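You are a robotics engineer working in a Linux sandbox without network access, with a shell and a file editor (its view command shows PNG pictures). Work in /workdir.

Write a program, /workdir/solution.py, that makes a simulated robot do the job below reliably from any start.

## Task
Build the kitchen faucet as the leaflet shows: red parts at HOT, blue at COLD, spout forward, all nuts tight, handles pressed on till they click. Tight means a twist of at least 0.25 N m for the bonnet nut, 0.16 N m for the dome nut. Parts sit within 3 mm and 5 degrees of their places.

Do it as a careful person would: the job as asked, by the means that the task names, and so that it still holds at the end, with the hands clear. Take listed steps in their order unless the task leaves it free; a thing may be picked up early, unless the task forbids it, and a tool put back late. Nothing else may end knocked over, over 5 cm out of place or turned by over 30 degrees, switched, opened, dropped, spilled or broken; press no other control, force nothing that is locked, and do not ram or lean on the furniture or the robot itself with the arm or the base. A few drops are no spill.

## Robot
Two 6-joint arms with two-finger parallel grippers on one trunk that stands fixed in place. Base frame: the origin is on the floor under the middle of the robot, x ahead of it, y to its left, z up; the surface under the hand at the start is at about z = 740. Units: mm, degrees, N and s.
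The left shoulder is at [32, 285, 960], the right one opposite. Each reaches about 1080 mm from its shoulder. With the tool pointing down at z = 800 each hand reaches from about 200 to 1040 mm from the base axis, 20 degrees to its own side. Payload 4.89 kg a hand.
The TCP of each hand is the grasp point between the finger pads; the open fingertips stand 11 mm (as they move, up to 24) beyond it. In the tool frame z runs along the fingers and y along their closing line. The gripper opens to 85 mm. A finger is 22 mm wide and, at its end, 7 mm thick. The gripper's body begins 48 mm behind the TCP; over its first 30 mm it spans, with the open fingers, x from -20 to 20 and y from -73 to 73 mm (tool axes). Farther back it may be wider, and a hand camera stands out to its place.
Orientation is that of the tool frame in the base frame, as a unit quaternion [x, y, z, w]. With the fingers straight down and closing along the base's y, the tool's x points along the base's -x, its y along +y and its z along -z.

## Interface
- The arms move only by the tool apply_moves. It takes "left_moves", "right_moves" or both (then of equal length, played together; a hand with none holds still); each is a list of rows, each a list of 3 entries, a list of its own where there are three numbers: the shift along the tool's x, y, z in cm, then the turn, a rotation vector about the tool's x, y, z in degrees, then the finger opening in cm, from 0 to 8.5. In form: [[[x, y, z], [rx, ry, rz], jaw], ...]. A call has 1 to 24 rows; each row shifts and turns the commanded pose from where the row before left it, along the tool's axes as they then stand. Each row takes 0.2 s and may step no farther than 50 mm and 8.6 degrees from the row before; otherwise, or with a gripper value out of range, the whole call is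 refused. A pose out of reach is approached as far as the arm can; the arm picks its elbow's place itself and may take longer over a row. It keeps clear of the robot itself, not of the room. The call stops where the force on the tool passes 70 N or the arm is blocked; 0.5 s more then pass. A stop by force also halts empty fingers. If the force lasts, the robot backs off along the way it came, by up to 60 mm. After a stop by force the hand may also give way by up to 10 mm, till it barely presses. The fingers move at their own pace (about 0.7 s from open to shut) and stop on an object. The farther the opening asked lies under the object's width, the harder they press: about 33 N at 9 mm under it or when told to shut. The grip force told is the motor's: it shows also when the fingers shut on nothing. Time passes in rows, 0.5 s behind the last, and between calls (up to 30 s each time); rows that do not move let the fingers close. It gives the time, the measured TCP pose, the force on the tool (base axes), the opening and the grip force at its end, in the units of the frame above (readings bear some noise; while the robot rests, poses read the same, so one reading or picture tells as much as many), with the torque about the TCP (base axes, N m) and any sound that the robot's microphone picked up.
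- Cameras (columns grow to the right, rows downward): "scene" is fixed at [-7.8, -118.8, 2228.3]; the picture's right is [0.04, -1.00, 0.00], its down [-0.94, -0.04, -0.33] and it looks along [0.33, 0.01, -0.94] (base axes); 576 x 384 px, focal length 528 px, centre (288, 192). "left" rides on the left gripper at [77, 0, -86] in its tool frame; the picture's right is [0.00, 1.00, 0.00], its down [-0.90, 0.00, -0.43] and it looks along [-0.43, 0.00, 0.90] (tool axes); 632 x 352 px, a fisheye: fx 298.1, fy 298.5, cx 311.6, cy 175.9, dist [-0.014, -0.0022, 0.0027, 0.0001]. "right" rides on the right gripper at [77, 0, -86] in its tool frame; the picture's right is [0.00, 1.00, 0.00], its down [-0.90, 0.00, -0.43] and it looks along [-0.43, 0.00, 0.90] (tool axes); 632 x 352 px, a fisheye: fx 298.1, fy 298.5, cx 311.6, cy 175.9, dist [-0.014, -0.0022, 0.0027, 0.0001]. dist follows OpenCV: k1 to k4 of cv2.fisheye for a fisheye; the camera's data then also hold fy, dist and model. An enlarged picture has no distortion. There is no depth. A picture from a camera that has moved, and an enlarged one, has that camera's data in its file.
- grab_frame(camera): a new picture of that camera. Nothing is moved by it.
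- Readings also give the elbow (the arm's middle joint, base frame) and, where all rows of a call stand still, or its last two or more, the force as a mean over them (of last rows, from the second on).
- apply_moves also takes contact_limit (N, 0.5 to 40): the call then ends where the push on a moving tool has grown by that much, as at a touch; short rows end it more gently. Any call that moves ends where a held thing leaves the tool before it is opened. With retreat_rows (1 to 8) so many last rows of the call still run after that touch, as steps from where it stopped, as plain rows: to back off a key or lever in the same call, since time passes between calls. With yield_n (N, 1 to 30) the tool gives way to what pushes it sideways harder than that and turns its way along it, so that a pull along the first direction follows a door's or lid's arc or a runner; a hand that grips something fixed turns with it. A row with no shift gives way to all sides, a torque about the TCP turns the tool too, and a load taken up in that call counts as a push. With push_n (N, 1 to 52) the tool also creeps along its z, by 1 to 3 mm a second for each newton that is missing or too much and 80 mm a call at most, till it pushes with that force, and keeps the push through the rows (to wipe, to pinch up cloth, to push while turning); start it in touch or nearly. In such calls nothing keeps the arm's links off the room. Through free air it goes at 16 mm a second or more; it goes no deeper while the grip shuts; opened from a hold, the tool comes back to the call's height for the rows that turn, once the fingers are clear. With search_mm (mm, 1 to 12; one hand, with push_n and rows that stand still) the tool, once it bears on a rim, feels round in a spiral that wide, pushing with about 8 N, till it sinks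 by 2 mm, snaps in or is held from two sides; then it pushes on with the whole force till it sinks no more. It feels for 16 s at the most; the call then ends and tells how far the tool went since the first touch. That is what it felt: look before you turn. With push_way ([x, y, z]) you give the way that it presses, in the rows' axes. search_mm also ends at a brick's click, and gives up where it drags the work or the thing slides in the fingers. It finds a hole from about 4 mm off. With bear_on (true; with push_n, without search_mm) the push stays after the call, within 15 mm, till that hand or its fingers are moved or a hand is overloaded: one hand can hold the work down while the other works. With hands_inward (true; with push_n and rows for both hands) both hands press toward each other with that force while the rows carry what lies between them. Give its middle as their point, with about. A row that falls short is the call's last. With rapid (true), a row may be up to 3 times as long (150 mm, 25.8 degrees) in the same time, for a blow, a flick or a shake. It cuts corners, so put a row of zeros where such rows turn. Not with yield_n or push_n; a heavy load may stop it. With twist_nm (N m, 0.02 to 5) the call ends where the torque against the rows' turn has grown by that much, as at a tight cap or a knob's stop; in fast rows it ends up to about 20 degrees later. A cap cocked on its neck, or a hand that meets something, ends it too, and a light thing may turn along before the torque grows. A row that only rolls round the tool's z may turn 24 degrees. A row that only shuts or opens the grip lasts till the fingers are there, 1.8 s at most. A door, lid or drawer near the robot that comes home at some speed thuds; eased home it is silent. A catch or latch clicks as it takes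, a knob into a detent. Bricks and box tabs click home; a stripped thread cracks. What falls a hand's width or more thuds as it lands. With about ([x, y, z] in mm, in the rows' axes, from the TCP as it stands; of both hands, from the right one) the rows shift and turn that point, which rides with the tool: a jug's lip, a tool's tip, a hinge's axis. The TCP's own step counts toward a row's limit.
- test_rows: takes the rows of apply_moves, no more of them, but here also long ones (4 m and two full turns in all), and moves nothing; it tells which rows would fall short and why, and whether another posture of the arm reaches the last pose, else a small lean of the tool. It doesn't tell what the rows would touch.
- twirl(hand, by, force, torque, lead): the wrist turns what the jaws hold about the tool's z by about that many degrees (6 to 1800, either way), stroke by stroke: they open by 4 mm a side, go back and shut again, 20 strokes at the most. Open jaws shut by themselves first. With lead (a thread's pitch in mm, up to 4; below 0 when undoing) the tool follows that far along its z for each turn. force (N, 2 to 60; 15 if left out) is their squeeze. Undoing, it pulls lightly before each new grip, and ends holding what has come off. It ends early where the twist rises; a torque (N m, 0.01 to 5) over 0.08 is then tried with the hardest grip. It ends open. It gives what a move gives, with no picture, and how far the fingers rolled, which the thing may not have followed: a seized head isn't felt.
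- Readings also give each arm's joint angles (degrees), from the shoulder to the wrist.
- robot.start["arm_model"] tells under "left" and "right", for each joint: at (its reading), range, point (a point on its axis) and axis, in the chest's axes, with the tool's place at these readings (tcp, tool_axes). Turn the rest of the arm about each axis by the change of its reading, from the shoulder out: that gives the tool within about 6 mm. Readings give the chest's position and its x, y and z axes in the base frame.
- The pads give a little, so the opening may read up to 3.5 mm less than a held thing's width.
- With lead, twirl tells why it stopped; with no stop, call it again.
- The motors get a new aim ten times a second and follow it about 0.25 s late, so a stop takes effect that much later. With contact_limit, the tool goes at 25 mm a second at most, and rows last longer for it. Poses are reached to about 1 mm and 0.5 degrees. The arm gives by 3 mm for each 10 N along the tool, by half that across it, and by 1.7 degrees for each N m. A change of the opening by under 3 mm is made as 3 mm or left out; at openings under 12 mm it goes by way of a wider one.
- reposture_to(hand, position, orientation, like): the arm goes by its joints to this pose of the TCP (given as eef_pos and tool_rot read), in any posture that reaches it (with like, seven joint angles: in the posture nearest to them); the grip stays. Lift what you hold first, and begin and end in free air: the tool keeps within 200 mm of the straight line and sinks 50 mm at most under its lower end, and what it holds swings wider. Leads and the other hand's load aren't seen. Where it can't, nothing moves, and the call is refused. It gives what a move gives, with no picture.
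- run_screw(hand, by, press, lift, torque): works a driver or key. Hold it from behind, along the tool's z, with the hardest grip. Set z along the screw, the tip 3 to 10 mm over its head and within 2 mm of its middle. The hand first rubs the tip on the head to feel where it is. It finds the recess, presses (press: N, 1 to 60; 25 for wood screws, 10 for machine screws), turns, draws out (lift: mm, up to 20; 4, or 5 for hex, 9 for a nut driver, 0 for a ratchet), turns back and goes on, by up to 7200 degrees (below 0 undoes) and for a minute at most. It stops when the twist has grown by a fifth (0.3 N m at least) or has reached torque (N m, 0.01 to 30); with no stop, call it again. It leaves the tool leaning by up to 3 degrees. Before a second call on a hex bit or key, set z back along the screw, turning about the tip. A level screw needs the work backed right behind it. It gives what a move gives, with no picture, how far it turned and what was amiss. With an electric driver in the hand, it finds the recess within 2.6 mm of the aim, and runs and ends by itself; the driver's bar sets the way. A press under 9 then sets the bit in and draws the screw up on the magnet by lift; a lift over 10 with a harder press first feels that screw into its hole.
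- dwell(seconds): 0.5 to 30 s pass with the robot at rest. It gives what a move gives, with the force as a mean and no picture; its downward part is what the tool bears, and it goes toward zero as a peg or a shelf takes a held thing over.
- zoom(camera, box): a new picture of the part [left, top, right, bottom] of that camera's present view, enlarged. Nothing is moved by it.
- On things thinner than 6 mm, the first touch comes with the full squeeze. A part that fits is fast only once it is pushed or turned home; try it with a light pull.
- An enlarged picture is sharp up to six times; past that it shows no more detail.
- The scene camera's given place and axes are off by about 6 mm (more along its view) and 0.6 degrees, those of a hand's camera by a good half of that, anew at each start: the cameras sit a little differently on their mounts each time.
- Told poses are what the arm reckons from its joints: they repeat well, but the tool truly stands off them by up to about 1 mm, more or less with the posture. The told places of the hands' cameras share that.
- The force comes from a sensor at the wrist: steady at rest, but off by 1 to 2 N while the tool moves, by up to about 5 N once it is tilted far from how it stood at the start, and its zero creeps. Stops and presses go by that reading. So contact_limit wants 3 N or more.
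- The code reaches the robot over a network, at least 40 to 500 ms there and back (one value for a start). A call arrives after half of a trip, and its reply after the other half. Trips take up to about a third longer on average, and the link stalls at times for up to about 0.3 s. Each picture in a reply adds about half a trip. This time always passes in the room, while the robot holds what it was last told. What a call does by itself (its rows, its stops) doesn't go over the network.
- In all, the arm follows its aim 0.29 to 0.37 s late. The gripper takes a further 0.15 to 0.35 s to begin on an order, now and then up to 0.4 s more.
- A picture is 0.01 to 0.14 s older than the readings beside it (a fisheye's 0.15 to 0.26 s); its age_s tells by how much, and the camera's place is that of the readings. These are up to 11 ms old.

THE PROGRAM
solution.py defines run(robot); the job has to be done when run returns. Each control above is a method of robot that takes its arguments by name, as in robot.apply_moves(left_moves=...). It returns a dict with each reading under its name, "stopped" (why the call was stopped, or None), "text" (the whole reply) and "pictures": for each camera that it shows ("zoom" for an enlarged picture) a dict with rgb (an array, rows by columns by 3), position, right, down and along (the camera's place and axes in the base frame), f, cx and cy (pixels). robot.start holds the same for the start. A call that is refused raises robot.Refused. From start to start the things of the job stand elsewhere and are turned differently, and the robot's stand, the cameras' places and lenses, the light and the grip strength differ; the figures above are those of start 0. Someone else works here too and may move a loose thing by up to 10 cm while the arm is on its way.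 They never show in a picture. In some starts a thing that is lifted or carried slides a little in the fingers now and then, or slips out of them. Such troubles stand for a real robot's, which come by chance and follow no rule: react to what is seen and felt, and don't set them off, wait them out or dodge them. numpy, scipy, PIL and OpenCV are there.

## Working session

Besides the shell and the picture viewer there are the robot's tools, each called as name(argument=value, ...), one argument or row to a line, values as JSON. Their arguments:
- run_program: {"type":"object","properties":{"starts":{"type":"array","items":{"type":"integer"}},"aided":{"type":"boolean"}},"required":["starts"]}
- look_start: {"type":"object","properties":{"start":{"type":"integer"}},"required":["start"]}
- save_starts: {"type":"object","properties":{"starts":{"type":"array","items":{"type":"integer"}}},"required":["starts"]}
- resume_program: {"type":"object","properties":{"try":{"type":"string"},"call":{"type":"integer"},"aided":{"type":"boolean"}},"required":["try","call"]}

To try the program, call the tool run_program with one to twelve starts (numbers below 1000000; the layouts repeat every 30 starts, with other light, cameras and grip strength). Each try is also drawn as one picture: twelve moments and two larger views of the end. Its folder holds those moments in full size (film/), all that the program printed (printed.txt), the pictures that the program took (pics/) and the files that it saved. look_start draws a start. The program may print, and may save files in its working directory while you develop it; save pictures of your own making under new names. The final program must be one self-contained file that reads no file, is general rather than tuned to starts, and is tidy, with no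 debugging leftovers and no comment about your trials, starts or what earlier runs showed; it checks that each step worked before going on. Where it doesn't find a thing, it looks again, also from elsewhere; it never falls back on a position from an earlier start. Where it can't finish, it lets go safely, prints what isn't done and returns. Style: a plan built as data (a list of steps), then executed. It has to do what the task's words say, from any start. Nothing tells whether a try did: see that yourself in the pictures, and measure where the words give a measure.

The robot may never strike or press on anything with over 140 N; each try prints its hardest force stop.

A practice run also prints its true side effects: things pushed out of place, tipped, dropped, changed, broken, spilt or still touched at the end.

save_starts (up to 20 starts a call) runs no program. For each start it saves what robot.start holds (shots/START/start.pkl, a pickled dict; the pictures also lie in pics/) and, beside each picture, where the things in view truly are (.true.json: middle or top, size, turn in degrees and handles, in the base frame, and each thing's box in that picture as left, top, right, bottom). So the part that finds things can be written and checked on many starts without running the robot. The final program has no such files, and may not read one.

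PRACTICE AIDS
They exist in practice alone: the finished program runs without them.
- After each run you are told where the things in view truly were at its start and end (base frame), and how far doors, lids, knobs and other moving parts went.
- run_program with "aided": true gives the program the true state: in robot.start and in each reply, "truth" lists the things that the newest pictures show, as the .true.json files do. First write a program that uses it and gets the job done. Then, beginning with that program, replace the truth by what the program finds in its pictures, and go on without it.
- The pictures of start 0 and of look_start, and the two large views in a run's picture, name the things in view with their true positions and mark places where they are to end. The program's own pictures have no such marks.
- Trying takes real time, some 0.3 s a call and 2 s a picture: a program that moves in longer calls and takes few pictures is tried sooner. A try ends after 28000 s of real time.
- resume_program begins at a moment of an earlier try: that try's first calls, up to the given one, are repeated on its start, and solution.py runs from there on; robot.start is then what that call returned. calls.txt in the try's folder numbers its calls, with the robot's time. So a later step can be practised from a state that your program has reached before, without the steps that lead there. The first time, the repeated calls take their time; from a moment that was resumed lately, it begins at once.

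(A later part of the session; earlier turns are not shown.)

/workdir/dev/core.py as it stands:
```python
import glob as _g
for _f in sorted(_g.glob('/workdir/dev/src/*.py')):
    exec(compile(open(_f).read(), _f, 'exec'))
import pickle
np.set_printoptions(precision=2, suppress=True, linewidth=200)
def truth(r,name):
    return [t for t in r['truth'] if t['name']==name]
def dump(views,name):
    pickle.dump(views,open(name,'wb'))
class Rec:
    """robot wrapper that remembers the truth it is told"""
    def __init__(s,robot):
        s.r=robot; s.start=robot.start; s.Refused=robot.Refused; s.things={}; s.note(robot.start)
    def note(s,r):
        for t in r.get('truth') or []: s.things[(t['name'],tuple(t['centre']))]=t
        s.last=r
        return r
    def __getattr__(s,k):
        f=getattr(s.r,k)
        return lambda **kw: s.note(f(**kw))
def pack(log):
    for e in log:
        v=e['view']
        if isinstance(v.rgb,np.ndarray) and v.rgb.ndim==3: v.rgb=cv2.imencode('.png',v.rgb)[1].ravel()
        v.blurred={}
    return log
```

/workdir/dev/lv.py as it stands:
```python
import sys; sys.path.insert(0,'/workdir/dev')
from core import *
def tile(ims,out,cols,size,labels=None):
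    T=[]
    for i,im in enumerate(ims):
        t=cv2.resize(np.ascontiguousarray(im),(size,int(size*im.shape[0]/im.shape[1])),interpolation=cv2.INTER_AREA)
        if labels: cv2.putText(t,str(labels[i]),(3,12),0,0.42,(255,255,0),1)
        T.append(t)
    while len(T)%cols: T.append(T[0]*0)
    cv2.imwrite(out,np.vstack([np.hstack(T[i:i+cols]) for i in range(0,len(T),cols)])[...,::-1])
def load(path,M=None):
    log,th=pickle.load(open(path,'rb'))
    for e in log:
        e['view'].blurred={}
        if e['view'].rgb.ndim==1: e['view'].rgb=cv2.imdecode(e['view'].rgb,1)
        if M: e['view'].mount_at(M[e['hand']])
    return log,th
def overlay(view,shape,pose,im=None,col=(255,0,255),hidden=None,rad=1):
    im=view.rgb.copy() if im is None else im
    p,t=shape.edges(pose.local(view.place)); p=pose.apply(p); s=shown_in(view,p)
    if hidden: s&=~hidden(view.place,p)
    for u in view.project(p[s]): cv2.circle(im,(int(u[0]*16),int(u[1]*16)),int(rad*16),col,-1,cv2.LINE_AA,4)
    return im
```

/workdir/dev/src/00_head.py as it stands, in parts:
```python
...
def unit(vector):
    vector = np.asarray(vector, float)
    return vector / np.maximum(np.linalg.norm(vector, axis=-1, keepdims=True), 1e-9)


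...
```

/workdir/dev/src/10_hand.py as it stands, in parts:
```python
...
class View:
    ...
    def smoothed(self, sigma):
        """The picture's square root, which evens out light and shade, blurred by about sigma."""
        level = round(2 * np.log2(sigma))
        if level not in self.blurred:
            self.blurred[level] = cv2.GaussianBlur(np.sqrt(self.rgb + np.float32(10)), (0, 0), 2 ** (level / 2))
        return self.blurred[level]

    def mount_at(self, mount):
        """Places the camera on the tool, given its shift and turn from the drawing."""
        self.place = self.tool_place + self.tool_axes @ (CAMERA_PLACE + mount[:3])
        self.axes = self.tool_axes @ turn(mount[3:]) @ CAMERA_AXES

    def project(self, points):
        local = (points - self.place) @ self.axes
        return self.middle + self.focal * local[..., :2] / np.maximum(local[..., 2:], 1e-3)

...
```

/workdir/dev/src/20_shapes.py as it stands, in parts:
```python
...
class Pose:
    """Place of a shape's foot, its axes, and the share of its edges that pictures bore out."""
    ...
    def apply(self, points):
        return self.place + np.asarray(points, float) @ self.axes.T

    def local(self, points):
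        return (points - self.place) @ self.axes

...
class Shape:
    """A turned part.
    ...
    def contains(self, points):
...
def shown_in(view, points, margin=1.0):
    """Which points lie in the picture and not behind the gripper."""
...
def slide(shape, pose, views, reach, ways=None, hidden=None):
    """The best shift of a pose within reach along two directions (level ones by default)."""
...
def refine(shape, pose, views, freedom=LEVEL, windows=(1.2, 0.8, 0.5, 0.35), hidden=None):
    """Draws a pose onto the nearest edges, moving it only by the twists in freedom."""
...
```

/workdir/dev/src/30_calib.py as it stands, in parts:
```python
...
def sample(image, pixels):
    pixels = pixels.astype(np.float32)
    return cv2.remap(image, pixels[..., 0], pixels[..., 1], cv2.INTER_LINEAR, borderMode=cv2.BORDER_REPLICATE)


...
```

```bash
cd /workdir/dev; cat src/20_shapes.py src/25_parts.py src/30_calib.py
```

```text
# ---------------------------------------------------------------- shapes and their fit to pictures

@dataclass
class Pose:
    """Place of a shape's foot, its axes, and the share of its edges that pictures bore out."""
    place: np.ndarray
    axes: np.ndarray = field(default_factory=lambda: np.eye(3))
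    match: float = 0.0

    @property
    def axis(self):
        return self.axes[:, 2]

    @property
    def tilt(self):
        return angle_between(self.axis, UP)

    def apply(self, points):
        return self.place + np.asarray(points, float) @ self.axes.T

    def local(self, points):
        return (points - self.place) @ self.axes

    def moved(self, twist):
        return Pose(self.place + twist[:3], turn(np.degrees(twist[3:])) @ self.axes, self.match)


class Shape:
    """A turned part.

    outline: its section as (radius, height), from the foot outward and up.
    circles: the sharp edges and colour borders that show in pictures.
    tube: points (x, y, z, radius) along a pipe that is joined to it.
    """
    GRAIN = 0.1

    def __init__(self, outline, circles, tube=(), spacing=2.0):
        self.outline = np.array(outline, float)
        self.circles, self.spacing = circles, spacing
        self.radius, self.height = self.outline.max(0)
        section = np.zeros((int(self.height / self.GRAIN) + 3, int(self.radius / self.GRAIN) + 3), np.uint8)
        cv2.fillPoly(section, [np.round(self.outline / self.GRAIN + [0, 1]).astype(np.int32)], 1)
        self.section = cv2.erode(section, np.ones((5, 5))) > 0
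        self.tube = np.array(tube, float).reshape(-1, 4)

    def contains(self, points):
        rows = np.clip(points[..., 2] / self.GRAIN + 1, 0, self.section.shape[0] - 1).astype(int)
        columns = np.hypot(points[..., 0], points[..., 1]) / self.GRAIN
        inside = self.section[rows, np.minimum(columns, self.section.shape[1] - 1).astype(int)]
        for a, b in zip(self.tube, self.tube[1:]):
            share = np.clip((points - a[:3]) @ (b - a)[:3] / np.sum((b - a)[:3] ** 2), 0, 1)[..., None]
            nearest = a + share * (b - a)
            inside |= np.linalg.norm(points - nearest[..., :3], axis=-1) < nearest[..., 3] - 0.7
        return inside

    def edges(self, eye):
        """Points and tangents of the edges that show from a place, all in the shape's axes."""
        points, tangents = [], []
        for radius, z in self.circles:
            angles = np.linspace(0, 2 * np.pi, max(16, int(2 * np.pi * radius / self.spacing)), endpoint=False)
            cos, sin = np.cos(angles), np.sin(angles)
            points.append(np.stack([radius * cos, radius * sin, np.full_like(cos, z)], -1))
            tangents.append(np.stack([-sin, cos, 0 * cos], -1))
        walls = [(np.array([0, 0, a[1], a[0]]), np.array([0, 0, b[1], b[0]]))
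                 for a, b in zip(self.outline, self.outline[1:]) if b[1] - a[1] > 2.5 and a[0] == b[0]]
        for a, b in walls + list(zip(self.tube, self.tube[1:])):
            along = unit((b - a)[:3])
            count = max(1, int(np.linalg.norm((b - a)[:3]) / self.spacing))
            core = a + (b - a) * ((np.arange(count) + 0.5) / count)[:, None]
            toward = eye - core[0, :3]
            toward -= along * (toward @ along)
            sine = core[:, 3:] / max(np.linalg.norm(toward), 1e-6)
            if sine.max() < 0.9:
                for way in (1, -1):
                    outward = sine * unit(toward) + way * np.sqrt(1 - sine ** 2) * np.cross(along, unit(toward))
                    points.append(core[:, :3] + core[:, 3:] * outward)
                    tangents.append(np.tile(along, (count, 1)))
        points, tangents = np.concatenate(points), np.concatenate(tangents)
        sight = points[:, None] + unit(eye - points)[:, None] * np.geomspace(0.4, 70, 26)[:, None]
        shown = ~self.contains(sight).any(1)
        return points[shown], tangents[shown]


def finger_boxes(opening):
    """The gripper as boxes (low corner, high corner) in the tool's axes."""
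    tip, half = tip_length(opening), opening / 2
    right = [([-11.5, half, tip - 40], [11.5, half + 7.5, tip]),
             ([-11.5, half + 7, tip - 45], [11.5, half + 15.5, tip - 7]),
             ([-19.5, half + 4, -60], [19.5, min(half + 30, 73), tip - 36])]
    left = [([a[0], -b[1], a[2]], [b[0], -a[1], b[2]]) for a, b in right]
    return np.array(right + left + [([-38, -64, -110], [30, 64, -50])])


def shown_in(view, points, margin=1.0):
    """Which points lie in the picture and not behind the gripper."""
    pixels = view.project(points)
    shown = np.all((pixels > 3) & (pixels < np.array(view.rgb.shape[1::-1]) - 4), axis=-1)
    eye = (view.place - view.tool_place) @ view.tool_axes
    rays = (points - view.place) @ view.tool_axes
    rays = np.where(np.abs(rays) < 1e-6, 1e-6, rays)
    for low, high in finger_boxes(view.opening):
        a, b = (low - margin - eye) / rays, (high + margin - eye) / rays
        enter, leave = np.minimum(a, b).max(-1), np.maximum(a, b).min(-1)
        shown &= ~((enter < leave) & (enter < 1) & (leave > 0))
    return shown


def edge_profiles(shape, pose, views, offsets, hidden=None):
    """Edge strength across every shown edge point, and how each point moves with a twist of the pose."""
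    strengths, slopes = [], []
    step = offsets[1] - offsets[0]
    for view in views:
        points, tangents = shape.edges(pose.local(view.place))
        points, tangents = pose.apply(points), tangents @ pose.axes.T
        shown = shown_in(view, points)
        if hidden is not None:
            shown &= ~hidden(view.place, points)
        if not shown.any():
            continue
        points, tangents = points[shown], tangents[shown]
        across = unit(np.cross(tangents, points - view.place))
        pixel = np.linalg.norm(pose.place - view.place) / view.focal
        image = view.smoothed(max(0.9, 0.8 * step / pixel))
        lines = points[:, None] + across[:, None] * offsets[:, None]
        colours = sum(sample(image, view.project(lines + shift * pixel * tangents[:, None]))
                      for shift in (-2.5, 0.0, 2.5)) / 3
        change = np.linalg.norm(np.gradient(colours, axis=1), axis=-1) * max(1.0, pixel / step)
        strengths.append(change / (change + 0.1))
        slopes.append(np.hstack([across, np.cross(points - pose.place, across)]))
    if not strengths:
        return np.zeros((1, len(offsets))), np.zeros((1, 6))
    return np.concatenate(strengths), np.concatenate(slopes)


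def ridges(strengths, width):
    """Keeps what stands out from its neighbourhood, so that smooth shading counts for nothing."""
    return strengths - ndimage.grey_opening(strengths, size=(1, width))


def slide(shape, pose, views, reach, ways=None, hidden=None):
    """The best shift of a pose within reach along two directions (level ones by default)."""
    step = max(0.25, reach / 14)
    offsets = np.arange(-1.5 * reach - 2 * step, 1.5 * reach + 2.1 * step, step)
    strengths, slopes = edge_profiles(shape, pose, views, offsets, hidden)
    strengths = ridges(strengths, 7)
    grid = np.array(list(itertools.product(np.arange(-reach, reach + 1e-6, step), repeat=2)))
    shifts = grid @ (np.eye(3)[:2] if ways is None else ways)
    columns = np.round((slopes[:, :3] @ shifts.T - offsets[0]) / step).astype(int)
    scores = np.take_along_axis(strengths, np.clip(columns, 0, len(offsets) - 1), 1).mean(0)
    return Pose(pose.place + shifts[scores.argmax()], pose.axes, float(scores.max()))


LEVEL = np.eye(6)[:2]
SHIFT = np.eye(6)[:3]
FREE = np.eye(6)


def refine(shape, pose, views, freedom=LEVEL, windows=(1.2, 0.8, 0.5, 0.35), hidden=None):
    """Draws a pose onto the nearest edges, moving it only by the twists in freedom."""
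    damping = np.diag(np.abs(freedom) @ [0.02, 0.02, 0.02, 20, 20, 20])
    pixel = min(np.linalg.norm(pose.place - view.place) / view.focal for view in views)
    for window in windows:
        window = max(window, 1.2 * pixel)
        offsets = np.linspace(-3 * window, 3 * window, 31)
        strengths, slopes = edge_profiles(shape, pose, views, offsets, hidden)
        peaks = (strengths >= ndimage.maximum_filter1d(strengths, 3, axis=1)) * ridges(strengths, 21)
        peaks[:, [0, -1]] = 0
        slopes, twist, rows = slopes @ freedom.T, np.zeros(len(freedom)), np.arange(len(peaks))
        for _ in range(8):
            pulls = peaks * np.exp(-0.5 * ((offsets - (slopes @ twist)[:, None]) / window) ** 2)
            best = pulls.argmax(1)
            before, on, after = (strengths[rows, np.clip(best + k, 0, 30)] for k in (-1, 0, 1))
            fraction = 0.5 * (after - before) / np.maximum(2 * on - before - after, 1e-6)
            targets = offsets[best] + np.clip(fraction, -0.5, 0.5) * (offsets[1] - offsets[0])
            errors = targets - slopes @ twist
            weights = pulls[rows, best] / (1 + (2 * errors / window) ** 2)
            twist = np.linalg.solve(slopes.T * weights @ slopes + damping, slopes.T * weights @ targets)
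        pose = pose.moved(twist @ freedom)
    pose.match = float(np.mean((peaks[rows, best] > 0.2) & (np.abs(errors) < window)))
    return pose


# ---------------------------------------------------------------- the parts

WASHER = Shape([(4, 0), (10, 0), (10, 6), (4, 6)], [(4, 0), (10, 0), (10, 6), (4, 6)], spacing=1.2)
CARTRIDGE = Shape(
    [(0, 0), (8.5, 0), (10, 1.5), (10, 14), (13.5, 14), (13.5, 17), (7, 17), (7, 31), (6, 32), (4, 32), (4, 43.5),
     (2.8, 45), (0, 45)],
    [(10, 1.5), (13.5, 14), (13.5, 17), (7, 17), (7, 31), (6, 32), (2.8, 45)], spacing=1.5)
BONNET = Shape([(17, 0), (19.5, 0), (19.5, 14), (18.5, 15), (8, 15), (8, 12), (15.5, 12), (15.5, 1.5)],
               [(19.5, 0), (19.5, 14), (18.5, 15), (8, 15), (8, 12), (17, 0), (15.5, 1.5)])
COVER = Shape([(23, 0), (25, 0), (25, 32), (20, 35.5), (8, 35.5), (8, 33), (21.5, 33), (21.5, 1.5)],
              [(25, 0), (25, 32), (20, 35.5), (8, 35.5), (23, 0), (21.5, 1.5)])
HANDLE = Shape([(0, 0), (12, 0), (12, 6), (22.5, 6), (22.5, 22), (18, 26), (0, 26)],
               [(22.5, 6), (22.5, 11), (22.5, 17), (22.5, 22), (18, 26), (12, 26), (12, 0), (12, 6)])
RING = Shape([(11.7, 0), (18, 0), (18, 4), (11.7, 4)], [(11.7, 0), (18, 0), (18, 4), (11.7, 4)])
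DOME = Shape([(12, 0), (18, 0), (18, 16), (14, 20.5), (8, 22.3), (0, 23), (0, 12), (10.5, 12), (10.5, 1.5)],
             [(18, 0), (18, 16), (12, 0), (10.5, 1.5)])
VALVE = Shape([(0, 0), (15, 0), (15, 24.5), (13.7, 26), (12.3, 26), (11, 24.5), (11, 5), (0, 5)],
              [(15, 24.5), (13.7, 26), (12.3, 26), (11, 24.5)], spacing=1.5)
POST = Shape([(0, 0), (11, 0), (11, 38), (10, 39), (10, 46.5), (8.5, 48), (0, 48)],
             [(10, 46.5), (8.5, 48)], spacing=1.2)


# ---------------------------------------------------------------- camera calibration

BLOCK_TOP = TABLE + 36.0
WORDS = {"HOT": np.float32([1.0, -1.3, 0.3]), "COLD": np.float32([-1.0, 0.0, 1.0])}


def level_grid(middle, half_x, half_y, step, z, yaw=0.0):
    """Points of a level rectangle, rows along its x and columns along its y."""
    x, y = np.meshgrid(np.arange(-half_x, half_x + 1e-6, step), np.arange(-half_y, half_y + 1e-6, step),
                       indexing="ij")
    return at(middle, z) + np.stack([x, y, np.zeros_like(x)], -1) @ turn(UP * yaw).T


def sample(image, pixels):
    pixels = pixels.astype(np.float32)
    return cv2.remap(image, pixels[..., 0], pixels[..., 1], cv2.INTER_LINEAR, borderMode=cv2.BORDER_REPLICATE)


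def letters(view, word, place, yaw):
    """Pixels of the middles of a word's letters in reading order, or None."""
    step = 0.2
    grid = level_grid(place, 22, 52, step, BLOCK_TOP, yaw)
    patch = sample(view.rgb, view.project(grid)).astype(np.float32)
    patch /= np.percentile(patch, 70, axis=(0, 1))
    ink = cv2.GaussianBlur(patch @ WORDS[word], (0, 0), 1.0)
    ink -= np.median(ink)
    inked = (ink > 0.5 * cv2.dilate(ink, np.ones((17, 17)))) & (ink > 0.35 * np.percentile(ink, 97.5))
    count, labels, stats, middles = cv2.connectedComponentsWithStats(inked.astype(np.uint8))
    found = [k for k in range(1, count) if 25 < stats[k, cv2.CC_STAT_AREA] * step ** 2 < 200
             and 10 < stats[k, cv2.CC_STAT_HEIGHT] * step < 25]
    if len(found) != len(word):
        return None
    found.sort(key=lambda k: -middles[k, 0])
    return view.project(np.array([grid[labels == k].mean(0) for k in found]))


def solve_mount(sightings):
    """The camera's mount that makes all sightings (view, word, pixels) of the letters agree.

    Gives the mount, the letters' places by word, and the misfit.
    """
    def places(view, pixels, mount):
        view.mount_at(mount)
        return view.on_level(pixels, BLOCK_TOP)

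    def means(mount):
        return {word: np.mean([places(v, p, mount) for v, w, p in sightings if w == word], 0) for word in WORDS}

    def misfit(mount):
        mean = means(mount)
        errors = [(places(v, p, mount) - mean[w])[:, :2].ravel() for v, w, p in sightings]
        return np.concatenate(errors + [mount * [0.02, 0.02, 0.01, 0.2, 0.2, 0.2]])

    result = least_squares(misfit, np.zeros(6))
    result = least_squares(misfit, result.x, loss="soft_l1", f_scale=0.2)
    return result.x, means(result.x), float(np.sqrt(np.mean(result.fun ** 2)))
```

View /workdir/start0/pics/000_scene.png

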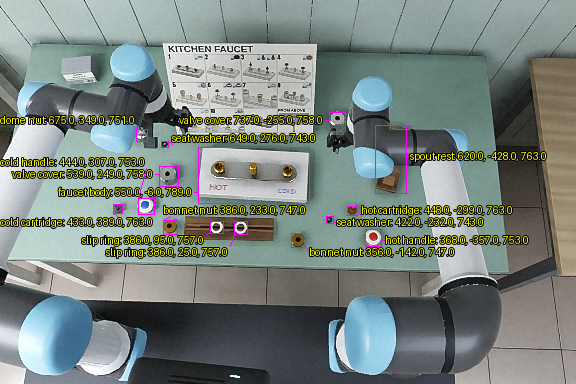

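```bash
cd /workdir; mkdir -p /tmp/v; cat > /tmp/a.py <<'E'
import sys; sys.path.insert(0,'/workdir/dev')
from lv import *
import collections
for s in (3,5,6,7,9,11):
    M=pickle.load(open(f'runs/009_start{s}/M.pkl','rb'))
    log,(things,_)=load(f'runs/009_start{s}/log.pkl',M)
    print(s,collections.Counter(e['tag'] for e in log), M)
    if s==6:
        P=[e for e in log if e['tag']=='post']
        tile([e['view'].rgb for e in P[:5]]+[e['view'].rgb for e in log if e['tag']=='part' and e['thing']['name']=='valve cover'][:1],'/tmp/v/a.png',3,520)
log,th=load('runs/008_start0/log.pkl')
print(collections.Counter(e['tag'] for e in log))
E
python3 /tmp/a.py; ls runs/009_start6 runs/009_start6/pics | head -30
```

```text
3 Counter({'cal': 18, 'part': 15, 'post': 10, 'survey': 8, 'spout': 3}) {'left': array([ 1.15, -2.63,  2.32,  0.02,  0.44,  0.01]), 'right': array([ 2.47,  0.46, -2.82,  0.05,  0.45, -0.23])}
5 Counter({'cal': 18, 'part': 13, 'post': 10, 'survey': 8, 'spout': 3}) {'left': array([-1.59, -1.99,  4.24, -0.13, -0.05,  0.04]), 'right': array([ 2.4 ,  2.97, -1.97, -0.02, -0.4 ,  0.01])}
6 Counter({'cal': 18, 'part': 11, 'post': 10, 'survey': 8, 'spout': 3}) {'left': array([-2.82,  5.92,  6.27,  0.06, -0.34, -0.07]), 'right': array([-0.98, -2.46,  3.23, -0.04, -0.4 ,  0.36])}
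7 Counter({'cal': 18, 'part': 13, 'post': 10, 'survey': 8, 'spout': 3}) {'left': array([-1.49, -1.  , -3.62, -0.13,  0.  ,  0.26]), 'right': array([ 1.81, -1.09,  2.51,  0.04,  0.06,  0.  ])}
9 Counter({'cal': 18, 'part': 11, 'post': 10, 'survey': 8, 'spout': 3}) {'left': array([ 0.52,  3.38,  3.49, -0.09, -0.28,  0.06]), 'right': array([ 0.53,  3.21,  3.63, -0.46,  0.18,  0.06])}
11 Counter({'cal': 18, 'part': 14, 'post': 10, 'survey': 8, 'spout': 3}) {'left': array([ 0.44, -0.9 ,  2.79,  0.09,  0.01, -0.71]), 'right': array([ 3.66,  2.2 , -7.43,  0.33,  0.28, -0.14])}
Counter({'table': 21, 'held': 7, 'side': 7, 'under': 7, 'spout': 6})
runs/009_start6:
M.pkl
calls.txt
film
film.png
log.pkl
pics
printed.txt
solution.py

runs/009_start6/pics:
000_left.json
000_left.png
000_right.json
000_right.png
000_scene.json
000_scene.png
005_zoom.json
005_zoom.png
007_zoom.json
007_zoom.png
010_zoom.json
010_zoom.png
012_zoom.json
012_zoom.png
016_zoom.json
016_zoom.png
018_zoom.json
018_zoom.png
020_zoom.json
```

View /tmp/v/a.png

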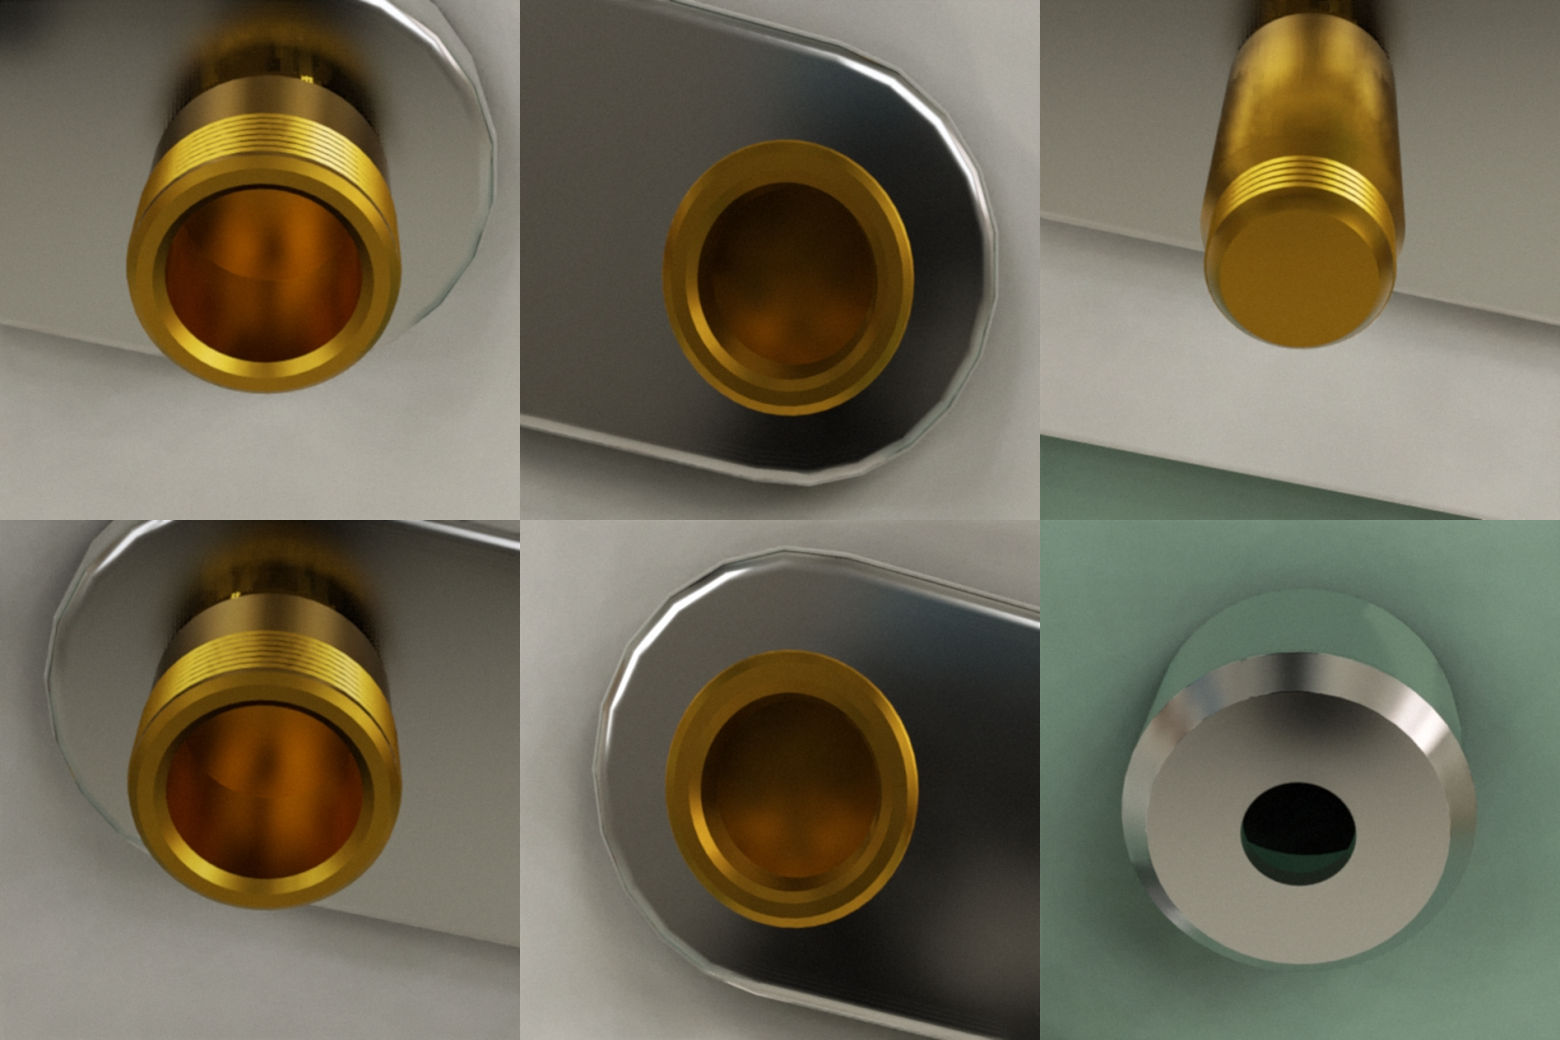

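```bash
cd /workdir; cat > dev/meas.py <<'E'
import sys; sys.path.insert(0,'/workdir/dev')
from lv import *
def circ_score(insts,r,z,shape=None,n=90):
    tot=[];
    a=np.linspace(0,2*np.pi,n,endpoint=False)
    for pose,views in insts:
        for v in views:
            P=np.stack([r*np.cos(a),r*np.sin(a),np.full(n,z)],-1); T=np.stack([-np.sin(a),np.cos(a),0*a],-1)
            ok=np.ones(n,bool)
            if shape is not None:
                eye=pose.local(v.place)
                sight=P[:,None]+unit(eye-P)[:,None]*np.geomspace(1.2,70,20)[:,None]
                ok=~shape.contains(sight).any(1)
            P=pose.apply(P); T=T@pose.axes.T
            ok&=shown_in(v,P)
            ac=unit(np.cross(T,P-v.place)); im=v.smoothed(1.0); d=0.12
            c=sample(im,v.project(np.stack([P-ac*d,P+ac*d],1)))
            ch=np.linalg.norm(c[:,0]-c[:,1],axis=-1); tot.append((ch/(ch+0.4))[ok])
    t=np.concatenate(tot)
    return t.mean() if len(t) else 0
def fit_circle(insts,r0,z0,shape=None,dr=0.8,dz=1.5):
    best=max((circ_score(insts,r,z,shape),r,z) for r in np.arange(r0-dr,r0+dr+.01,0.1) for z in np.arange(z0-dz,z0+dz+.01,0.25))
    return np.round(best,2)
def all009(tag,pred=lambda e:True):
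    out=[]
    for s in (3,5,6,7,9,11):
        M=pickle.load(open(f'/workdir/runs/009_start{s}/M.pkl','rb'))
        log,th=pickle.load(open(f'/workdir/runs/009_start{s}/log.pkl','rb'))
        for e in log:
            if e['tag']==tag and pred(e):
                v=e['view']; v.blurred={}; v.rgb=cv2.imdecode(v.rgb,1); v.mount_at(M[e['hand']]); e['start']=s; e['things']=th[0]; out.append(e)
    return out
E
cat > /tmp/a.py <<'E'
import sys; sys.path.insert(0,'/workdir/dev')
from meas import *
import collections
P=all009('post')
G=collections.defaultdict(list)
for e in P: G[(e['start'],e['hand'],e['i'])].append(e)
V=Shape([(0, 0), (14.5, 0), (14.5, 24.6), (13, 26), (11.8, 26), (10.5, 24.6), (10.5, 5), (0, 5)],[(14.5, 24.6), (13, 26), (11.8, 26), (10.5, 24.6)], spacing=1.5)
insts=[]
for k,es in G.items():
    if k[2]==1: continue
    vs=[e['view'] for e in es]; p=Pose(at(es[0]['X'],790)); p=slide(V,p,vs,4); p=refine(V,p,vs,SHIFT); insts.append((p,vs)); print(k,p.place-at(es[0]['X'],790),round(p.match,2))
insts=[(Pose(at(p.place,790)),vs) for p,vs in insts[::2]]
for c in V.circles+[(14.5,0)]: print(c,fit_circle(insts,*c,V,dr=0.6,dz=1.0))
PO=Shape([(0, 0), (11, 0), (11, 38), (9.7, 39), (9.7, 46.5), (8, 48), (0, 48)],[(9.7, 46.5), (8, 48)], spacing=1.2)
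insts=[]
for k,es in G.items():
    if k[2]!=1: continue
    vs=[e['view'] for e in es]; p=Pose(at(es[0]['X'],790)); p=slide(PO,p,vs,4); p=refine(PO,p,vs); insts.append((p,vs)); print(k,p.place-at(es[0]['X'],790),round(p.match,2))
for c in PO.circles+[(11,0),(11,38)]: print(c,fit_circle(insts,*c,PO,dr=0.6,dz=1.5))
C=Shape([(23, 0), (25, 0), (25, 31.5), (21, 35.4), (8, 35.4), (8, 33), (21.5, 33), (21.5, 1.5)],[(25, 0), (25, 31.5), (21, 35.4), (8, 35.4)])
insts=[]
for e in all009('part',lambda e:e['thing']['name']=='valve cover'):
    vs=[e['view']]; X=at(e['thing']['centre'],740); p=slide(C,Pose(X),vs,4); p=refine(C,p,vs); insts.append((p,vs)); print(p.place-X,round(p.match,2),e['thing']['size'])
for c in C.circles+[(8,32)]: print(c,fit_circle(insts,*c,C,dr=0.8,dz=1.5))
E
time python3 /tmp/a.py
```

```text
(3, 'left', 0) [-1.35 -0.79  0.36] 0.74
(3, 'left', 2) [ 0.19 -0.79 -1.38] 0.8
(3, 'right', 2) [-1.12 -0.16 -0.17] 0.77
(3, 'right', 0) [-1.19 -0.25  0.38] 0.72
(5, 'left', 0) [-1.42  0.36  0.02] 0.78
(5, 'left', 2) [-1.59  0.27  0.22] 0.77
(5, 'right', 2) [-1.43  0.58 -0.02] 0.76
(5, 'right', 0) [-0.15  0.48 -1.46] 0.76
(6, 'left', 0) [-0.62  0.96  0.17] 0.81
(6, 'left', 2) [-1.21  0.83 -0.16] 0.81
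(6, 'right', 2) [-1.79  0.98  0.43] 0.77
(6, 'right', 0) [-0.4   0.6  -0.97] 0.88
(7, 'left', 0) [-1.48 -0.52  0.43] 0.76
(7, 'left', 2) [-3.18 -0.73  0.73] 0.8
(7, 'right', 2) [-2.25 -0.88  0.44] 0.74
(7, 'right', 0) [-0.58 -0.48  0.57] 0.75
(9, 'left', 0) [-1.62  0.13  1.14] 0.84
(9, 'left', 2) [-1.2   0.72 -1.02] 0.78
(9, 'right', 2) [-1.95  0.23 -0.77] 0.78
(9, 'right', 0) [-1.09 -0.02 -0.08] 0.75
(11, 'left', 0) [0.05 1.38 0.26] 0.84
(11, 'left', 2) [-0.    1.51  0.68] 0.78
(11, 'right', 2) [-1.11  1.2   0.21] 0.86
(11, 'right', 0) [-1.48  0.97  0.74] 0.82
(14.5, 24.6) [ 0.85 13.9  23.6 ]
(13, 26) [ 0.6 13.2 26.5]
(11.8, 26) [ 0.55 11.5  26.5 ]
(10.5, 24.6) [ 0.59 10.3  25.1 ]
(14.5, 0) [ 0.64 14.    1.  ]
(3, 'left', 1) [ 0.15 -1.02  0.  ] 0.88
(3, 'right', 1) [-0.02 -0.34  0.  ] 0.9
(5, 'left', 1) [-0.21  0.3   0.  ] 0.9
(5, 'right', 1) [0.09 0.4  0.  ] 0.88
(6, 'left', 1) [0.41 0.83 0.  ] 0.9
(6, 'right', 1) [-0.07  0.74  0.  ] 0.88
(7, 'left', 1) [-1.02 -0.2   0.  ] 0.88
(7, 'right', 1) [-0.18 -0.86  0.  ] 0.89
(9, 'left', 1) [-0.42  0.52  0.  ] 0.92
(9, 'right', 1) [-0.46 -0.21  0.  ] 0.9
(11, 'left', 1) [1.32 1.63 0.  ] 0.86
(11, 'right', 1) [0.35 1.36 0.  ] 0.9
(9.7, 46.5) [ 0.94  9.2  45.25]
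(8, 48) [ 0.75  8.   48.  ]
(11, 0) [ 0.89 10.6  -1.  ]
(11, 38) [ 0.56 11.2  36.5 ]
[ 0.2  -0.59  0.  ] 0.99 [50.0, 50.0, 36.0]
[0.81 0.26 0.  ] 0.94 [50.0, 50.0, 36.0]
[0.67 1.   0.  ] 0.95 [50.0, 50.0, 36.0]
[-0.08  0.75  0.  ] 0.99 [50.0, 50.0, 36.0]
[0.26 1.09 0.  ] 0.99 [50.0, 50.0, 36.0]
[0.72 0.24 0.  ] 0.97 [50.0, 50.0, 36.0]
[-0.27  0.2   0.  ] 0.97 [50.0, 50.0, 36.0]
[-0.01 -0.22  0.  ] 0.95 [50.0, 50.0, 36.0]
[0.1 0.7 0. ] 0.99 [50.0, 50.0, 36.0]
[0.03 0.88 0.  ] 0.96 [50.0, 50.0, 36.0]
[0.79 0.92 0.  ] 0.94 [50.0, 50.0, 36.0]
[0.13 0.97 0.  ] 0.96 [50.0, 50.0, 36.0]
(25, 0) [ 0.62 24.9  -0.5 ]
(25, 31.5) [ 0.78 24.8  30.5 ]
(21, 35.4) [ 0.81 20.7  33.9 ]
(8, 35.4) [ 0.   8.8 36.9]
(8, 32) [ 0.   8.8 33.5]
real	0m19.057s
user	0m20.231s
sys	0m0.881s
```

```bash
cd /workdir; cat > /tmp/a.py <<'E'
import sys; sys.path.insert(0,'/workdir/dev')
from meas import *
import collections
P=all009('post')
G=collections.defaultdict(list)
for e in P: G[(e['start'],e['hand'],e['i'])].append(e)
c=[(14,24),(12.8,26),(11.5,26),(10.2,24.5)]
post={}
PO=Shape([(0, 0), (11, 0), (11, 36), (9.2, 37), (9.2, 46), (8, 48), (0, 48)],[(9.2, 46), (8, 48)], spacing=1.2)
for k,es in G.items():
    if k[2]!=1: continue
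    vs=[e['view'] for e in es]; p=Pose(at(es[0]['X'],790)); p=slide(PO,p,vs,4); p=refine(PO,p,vs); post[k[:2]]=p.place-at(es[0]['X'],790)
for it in range(3):
    V=Shape([(0, 0), (14, 0)]+c+[(c[-1][0], 5), (0, 5)],c, spacing=1.5)
    insts=[];res=[]
    for k,es in G.items():
        if k[2]==1: continue
        vs=[e['view'] for e in es]; p=Pose(at(es[0]['X'],790)); p=slide(V,p,vs,4); p=refine(V,p,vs); insts.append((p,vs)); res.append([*(p.place-at(es[0]['X'],790)-post[k[:2]])[:2],p.match])
    print(np.mean(res,0),np.std(res,0))
    r=[fit_circle(insts[::2],*x,None,dr=0.6,dz=1.0) for x in c]; print(r)
    c=[tuple(x[1:]) for x in r]
ims=[overlay(v,V,p,rad=0.7) for p,vs in insts[4:7] for v in vs]
tile(ims,'/tmp/v/a.png',3,600)
E
time python3 /tmp/a.py
```

```text
[-0.85 -0.04  0.68] [0.51 0.25 0.04]
[array([ 0.62, 14.4 , 24.25]), array([ 0.56, 13.3 , 26.  ]), array([ 0.53, 11.5 , 26.  ]), array([ 0.58, 10.4 , 24.5 ])]
[-0.72  0.    0.82] [0.64 0.25 0.05]
[array([ 0.67, 14.5 , 24.25]), array([ 0.61, 13.3 , 26.  ]), array([ 0.57, 11.5 , 26.  ]), array([ 0.63, 10.4 , 24.75])]
[-0.8   0.    0.82] [0.61 0.25 0.04]
[array([ 0.66, 14.5 , 24.5 ]), array([ 0.62, 13.3 , 26.  ]), array([ 0.57, 11.5 , 26.  ]), array([ 0.63, 10.4 , 24.75])]
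real	0m15.109s
user	0m18.237s
sys	0m0.707s
```

View /tmp/v/a.png

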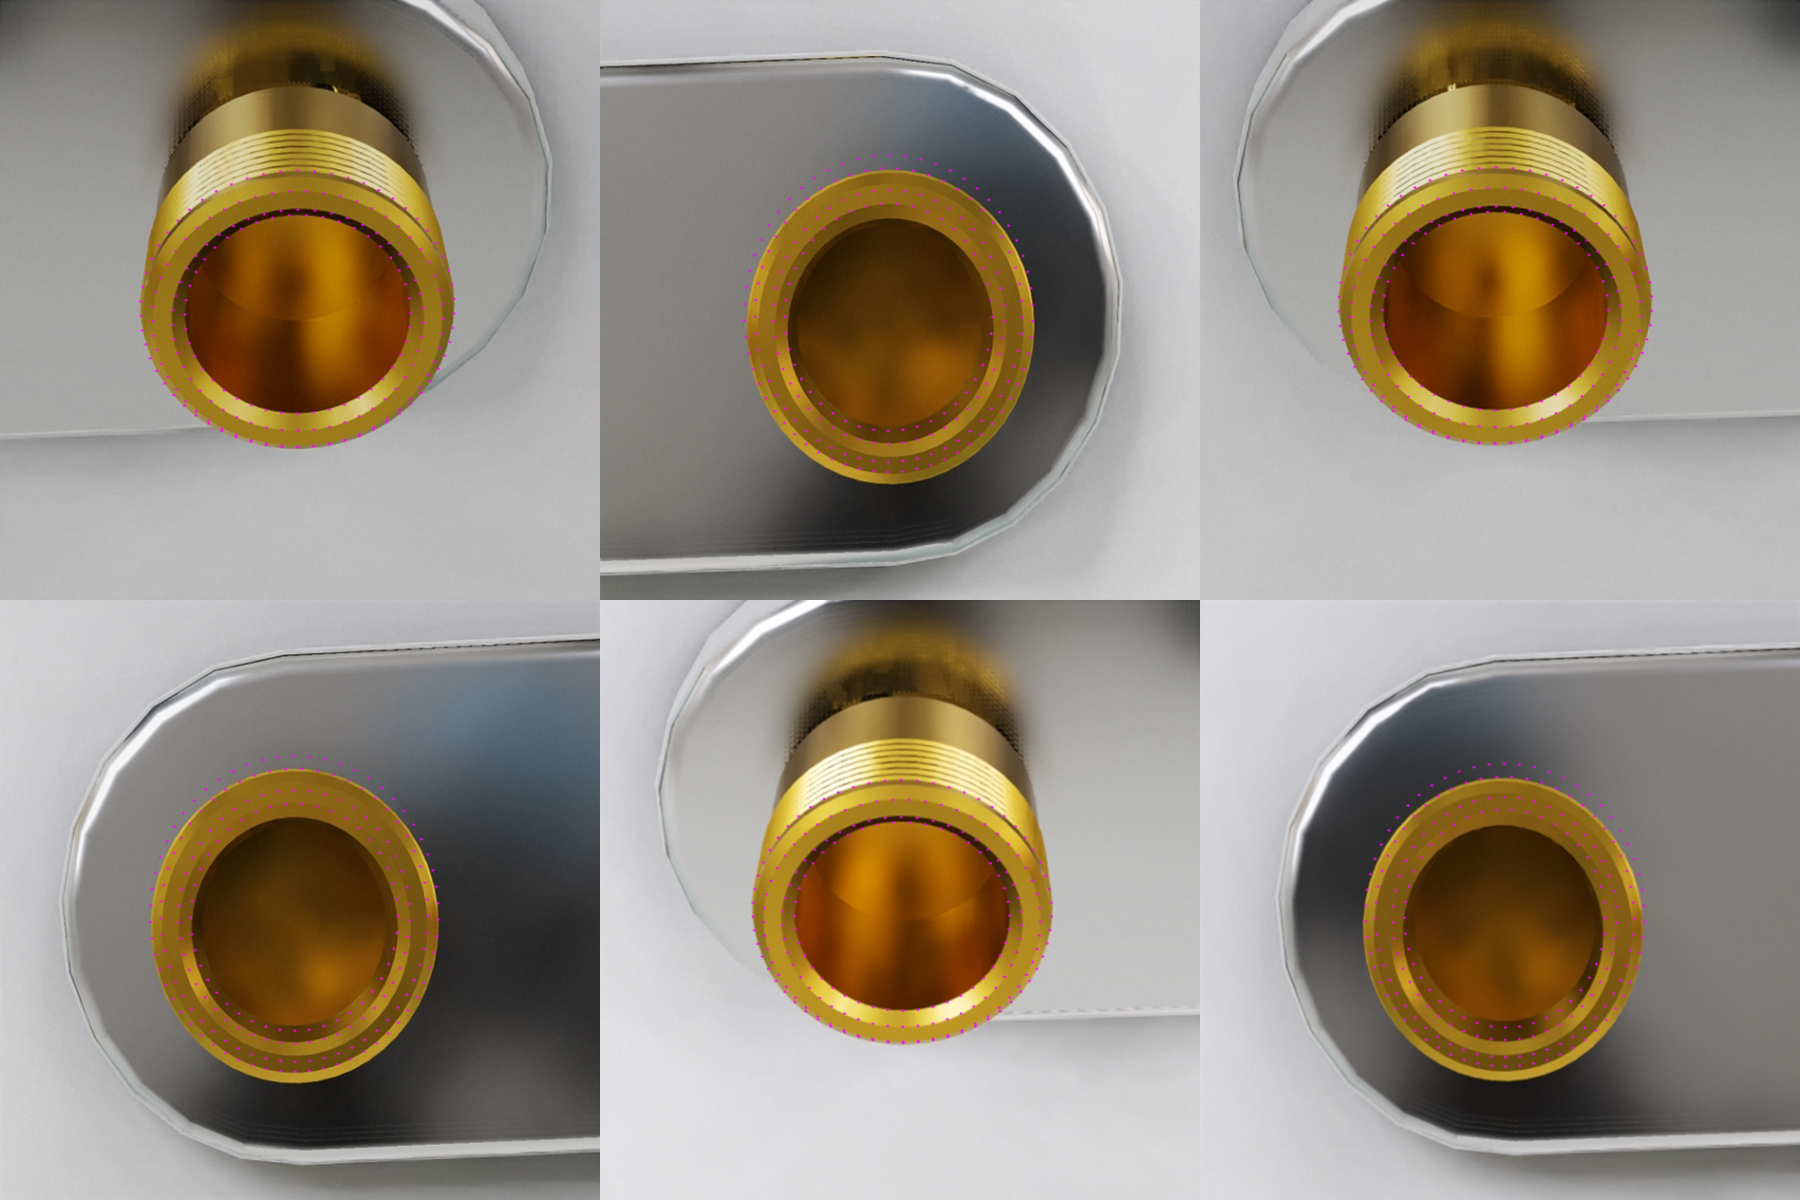

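```bash
cd /workdir; cat > /tmp/a.py <<'E'
import sys; sys.path.insert(0,'/workdir/dev')
from meas import *
import collections
P=all009('post')
G=collections.defaultdict(list)
for e in P: G[(e['start'],e['hand'],e['i'])].append(e)
c=[(14.7,22),(13.5,23.5),(11.7,23.5),(10.5,22.2)]
post={}
PO=Shape([(0, 0), (11, 0), (11, 36), (9.2, 37), (9.2, 46), (8, 48), (0, 48)],[(9.2, 46), (8, 48)], spacing=1.2)
for k,es in G.items():
    if k[2]!=1: continue
    vs=[e['view'] for e in es]; p=Pose(at(es[0]['X'],790)); p=slide(PO,p,vs,4); p=refine(PO,p,vs); post[k[:2]]=p.place-at(es[0]['X'],790)
for it in range(3):
    V=Shape([(0, 0), (14, 0)]+c+[(c[-1][0], 5), (0, 5)],c, spacing=1.5)
    insts=[];res=[]
    for k,es in G.items():
        if k[2]==1: continue
        vs=[e['view'] for e in es]; p=Pose(at(es[0]['X'],790)); p=slide(V,p,vs,4); p=refine(V,p,vs,SHIFT); insts.append((p,vs)); res.append([*(p.place-at(es[0]['X'],790)-post[k[:2]]),p.match])
    print(np.mean(res,0),np.std(res,0))
    dz=np.mean(res,0)[2]
    r=[fit_circle(insts[::2],*x,None,dr=0.6,dz=1.0) for x in c]; print(r)
    c=[(x[1],x[2]+round(dz,1)) for x in r]
ims=[overlay(v,V,p,rad=0.7) for p,vs in insts[4:7] for v in vs]
tile(ims,'/tmp/v/a.png',3,500)
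E
time python3 /tmp/a.py
```

```text
[0.1  0.02 0.49 0.96] [0.51 0.23 0.59 0.06]
[array([ 0.84, 14.8 , 21.75]), array([ 0.7, 13.5, 23.5]), array([ 0.7, 11.8, 23.5]), array([ 0.82, 10.6 , 21.95])]
[ 0.13  0.05 -0.1   0.96] [0.5  0.22 0.53 0.05]
[array([ 0.85, 14.8 , 22.25]), array([ 0.7, 13.5, 24. ]), array([ 0.7 , 11.8 , 23.75]), array([ 0.83, 10.6 , 22.45])]
[0.13 0.02 0.09 0.96] [0.5  0.24 0.56 0.06]
[array([ 0.84, 14.8 , 22.15]), array([ 0.7 , 13.5 , 23.65]), array([ 0.71, 11.8 , 23.65]), array([ 0.82, 10.6 , 22.35])]
real	0m14.601s
user	0m17.622s
sys	0m0.743s
```

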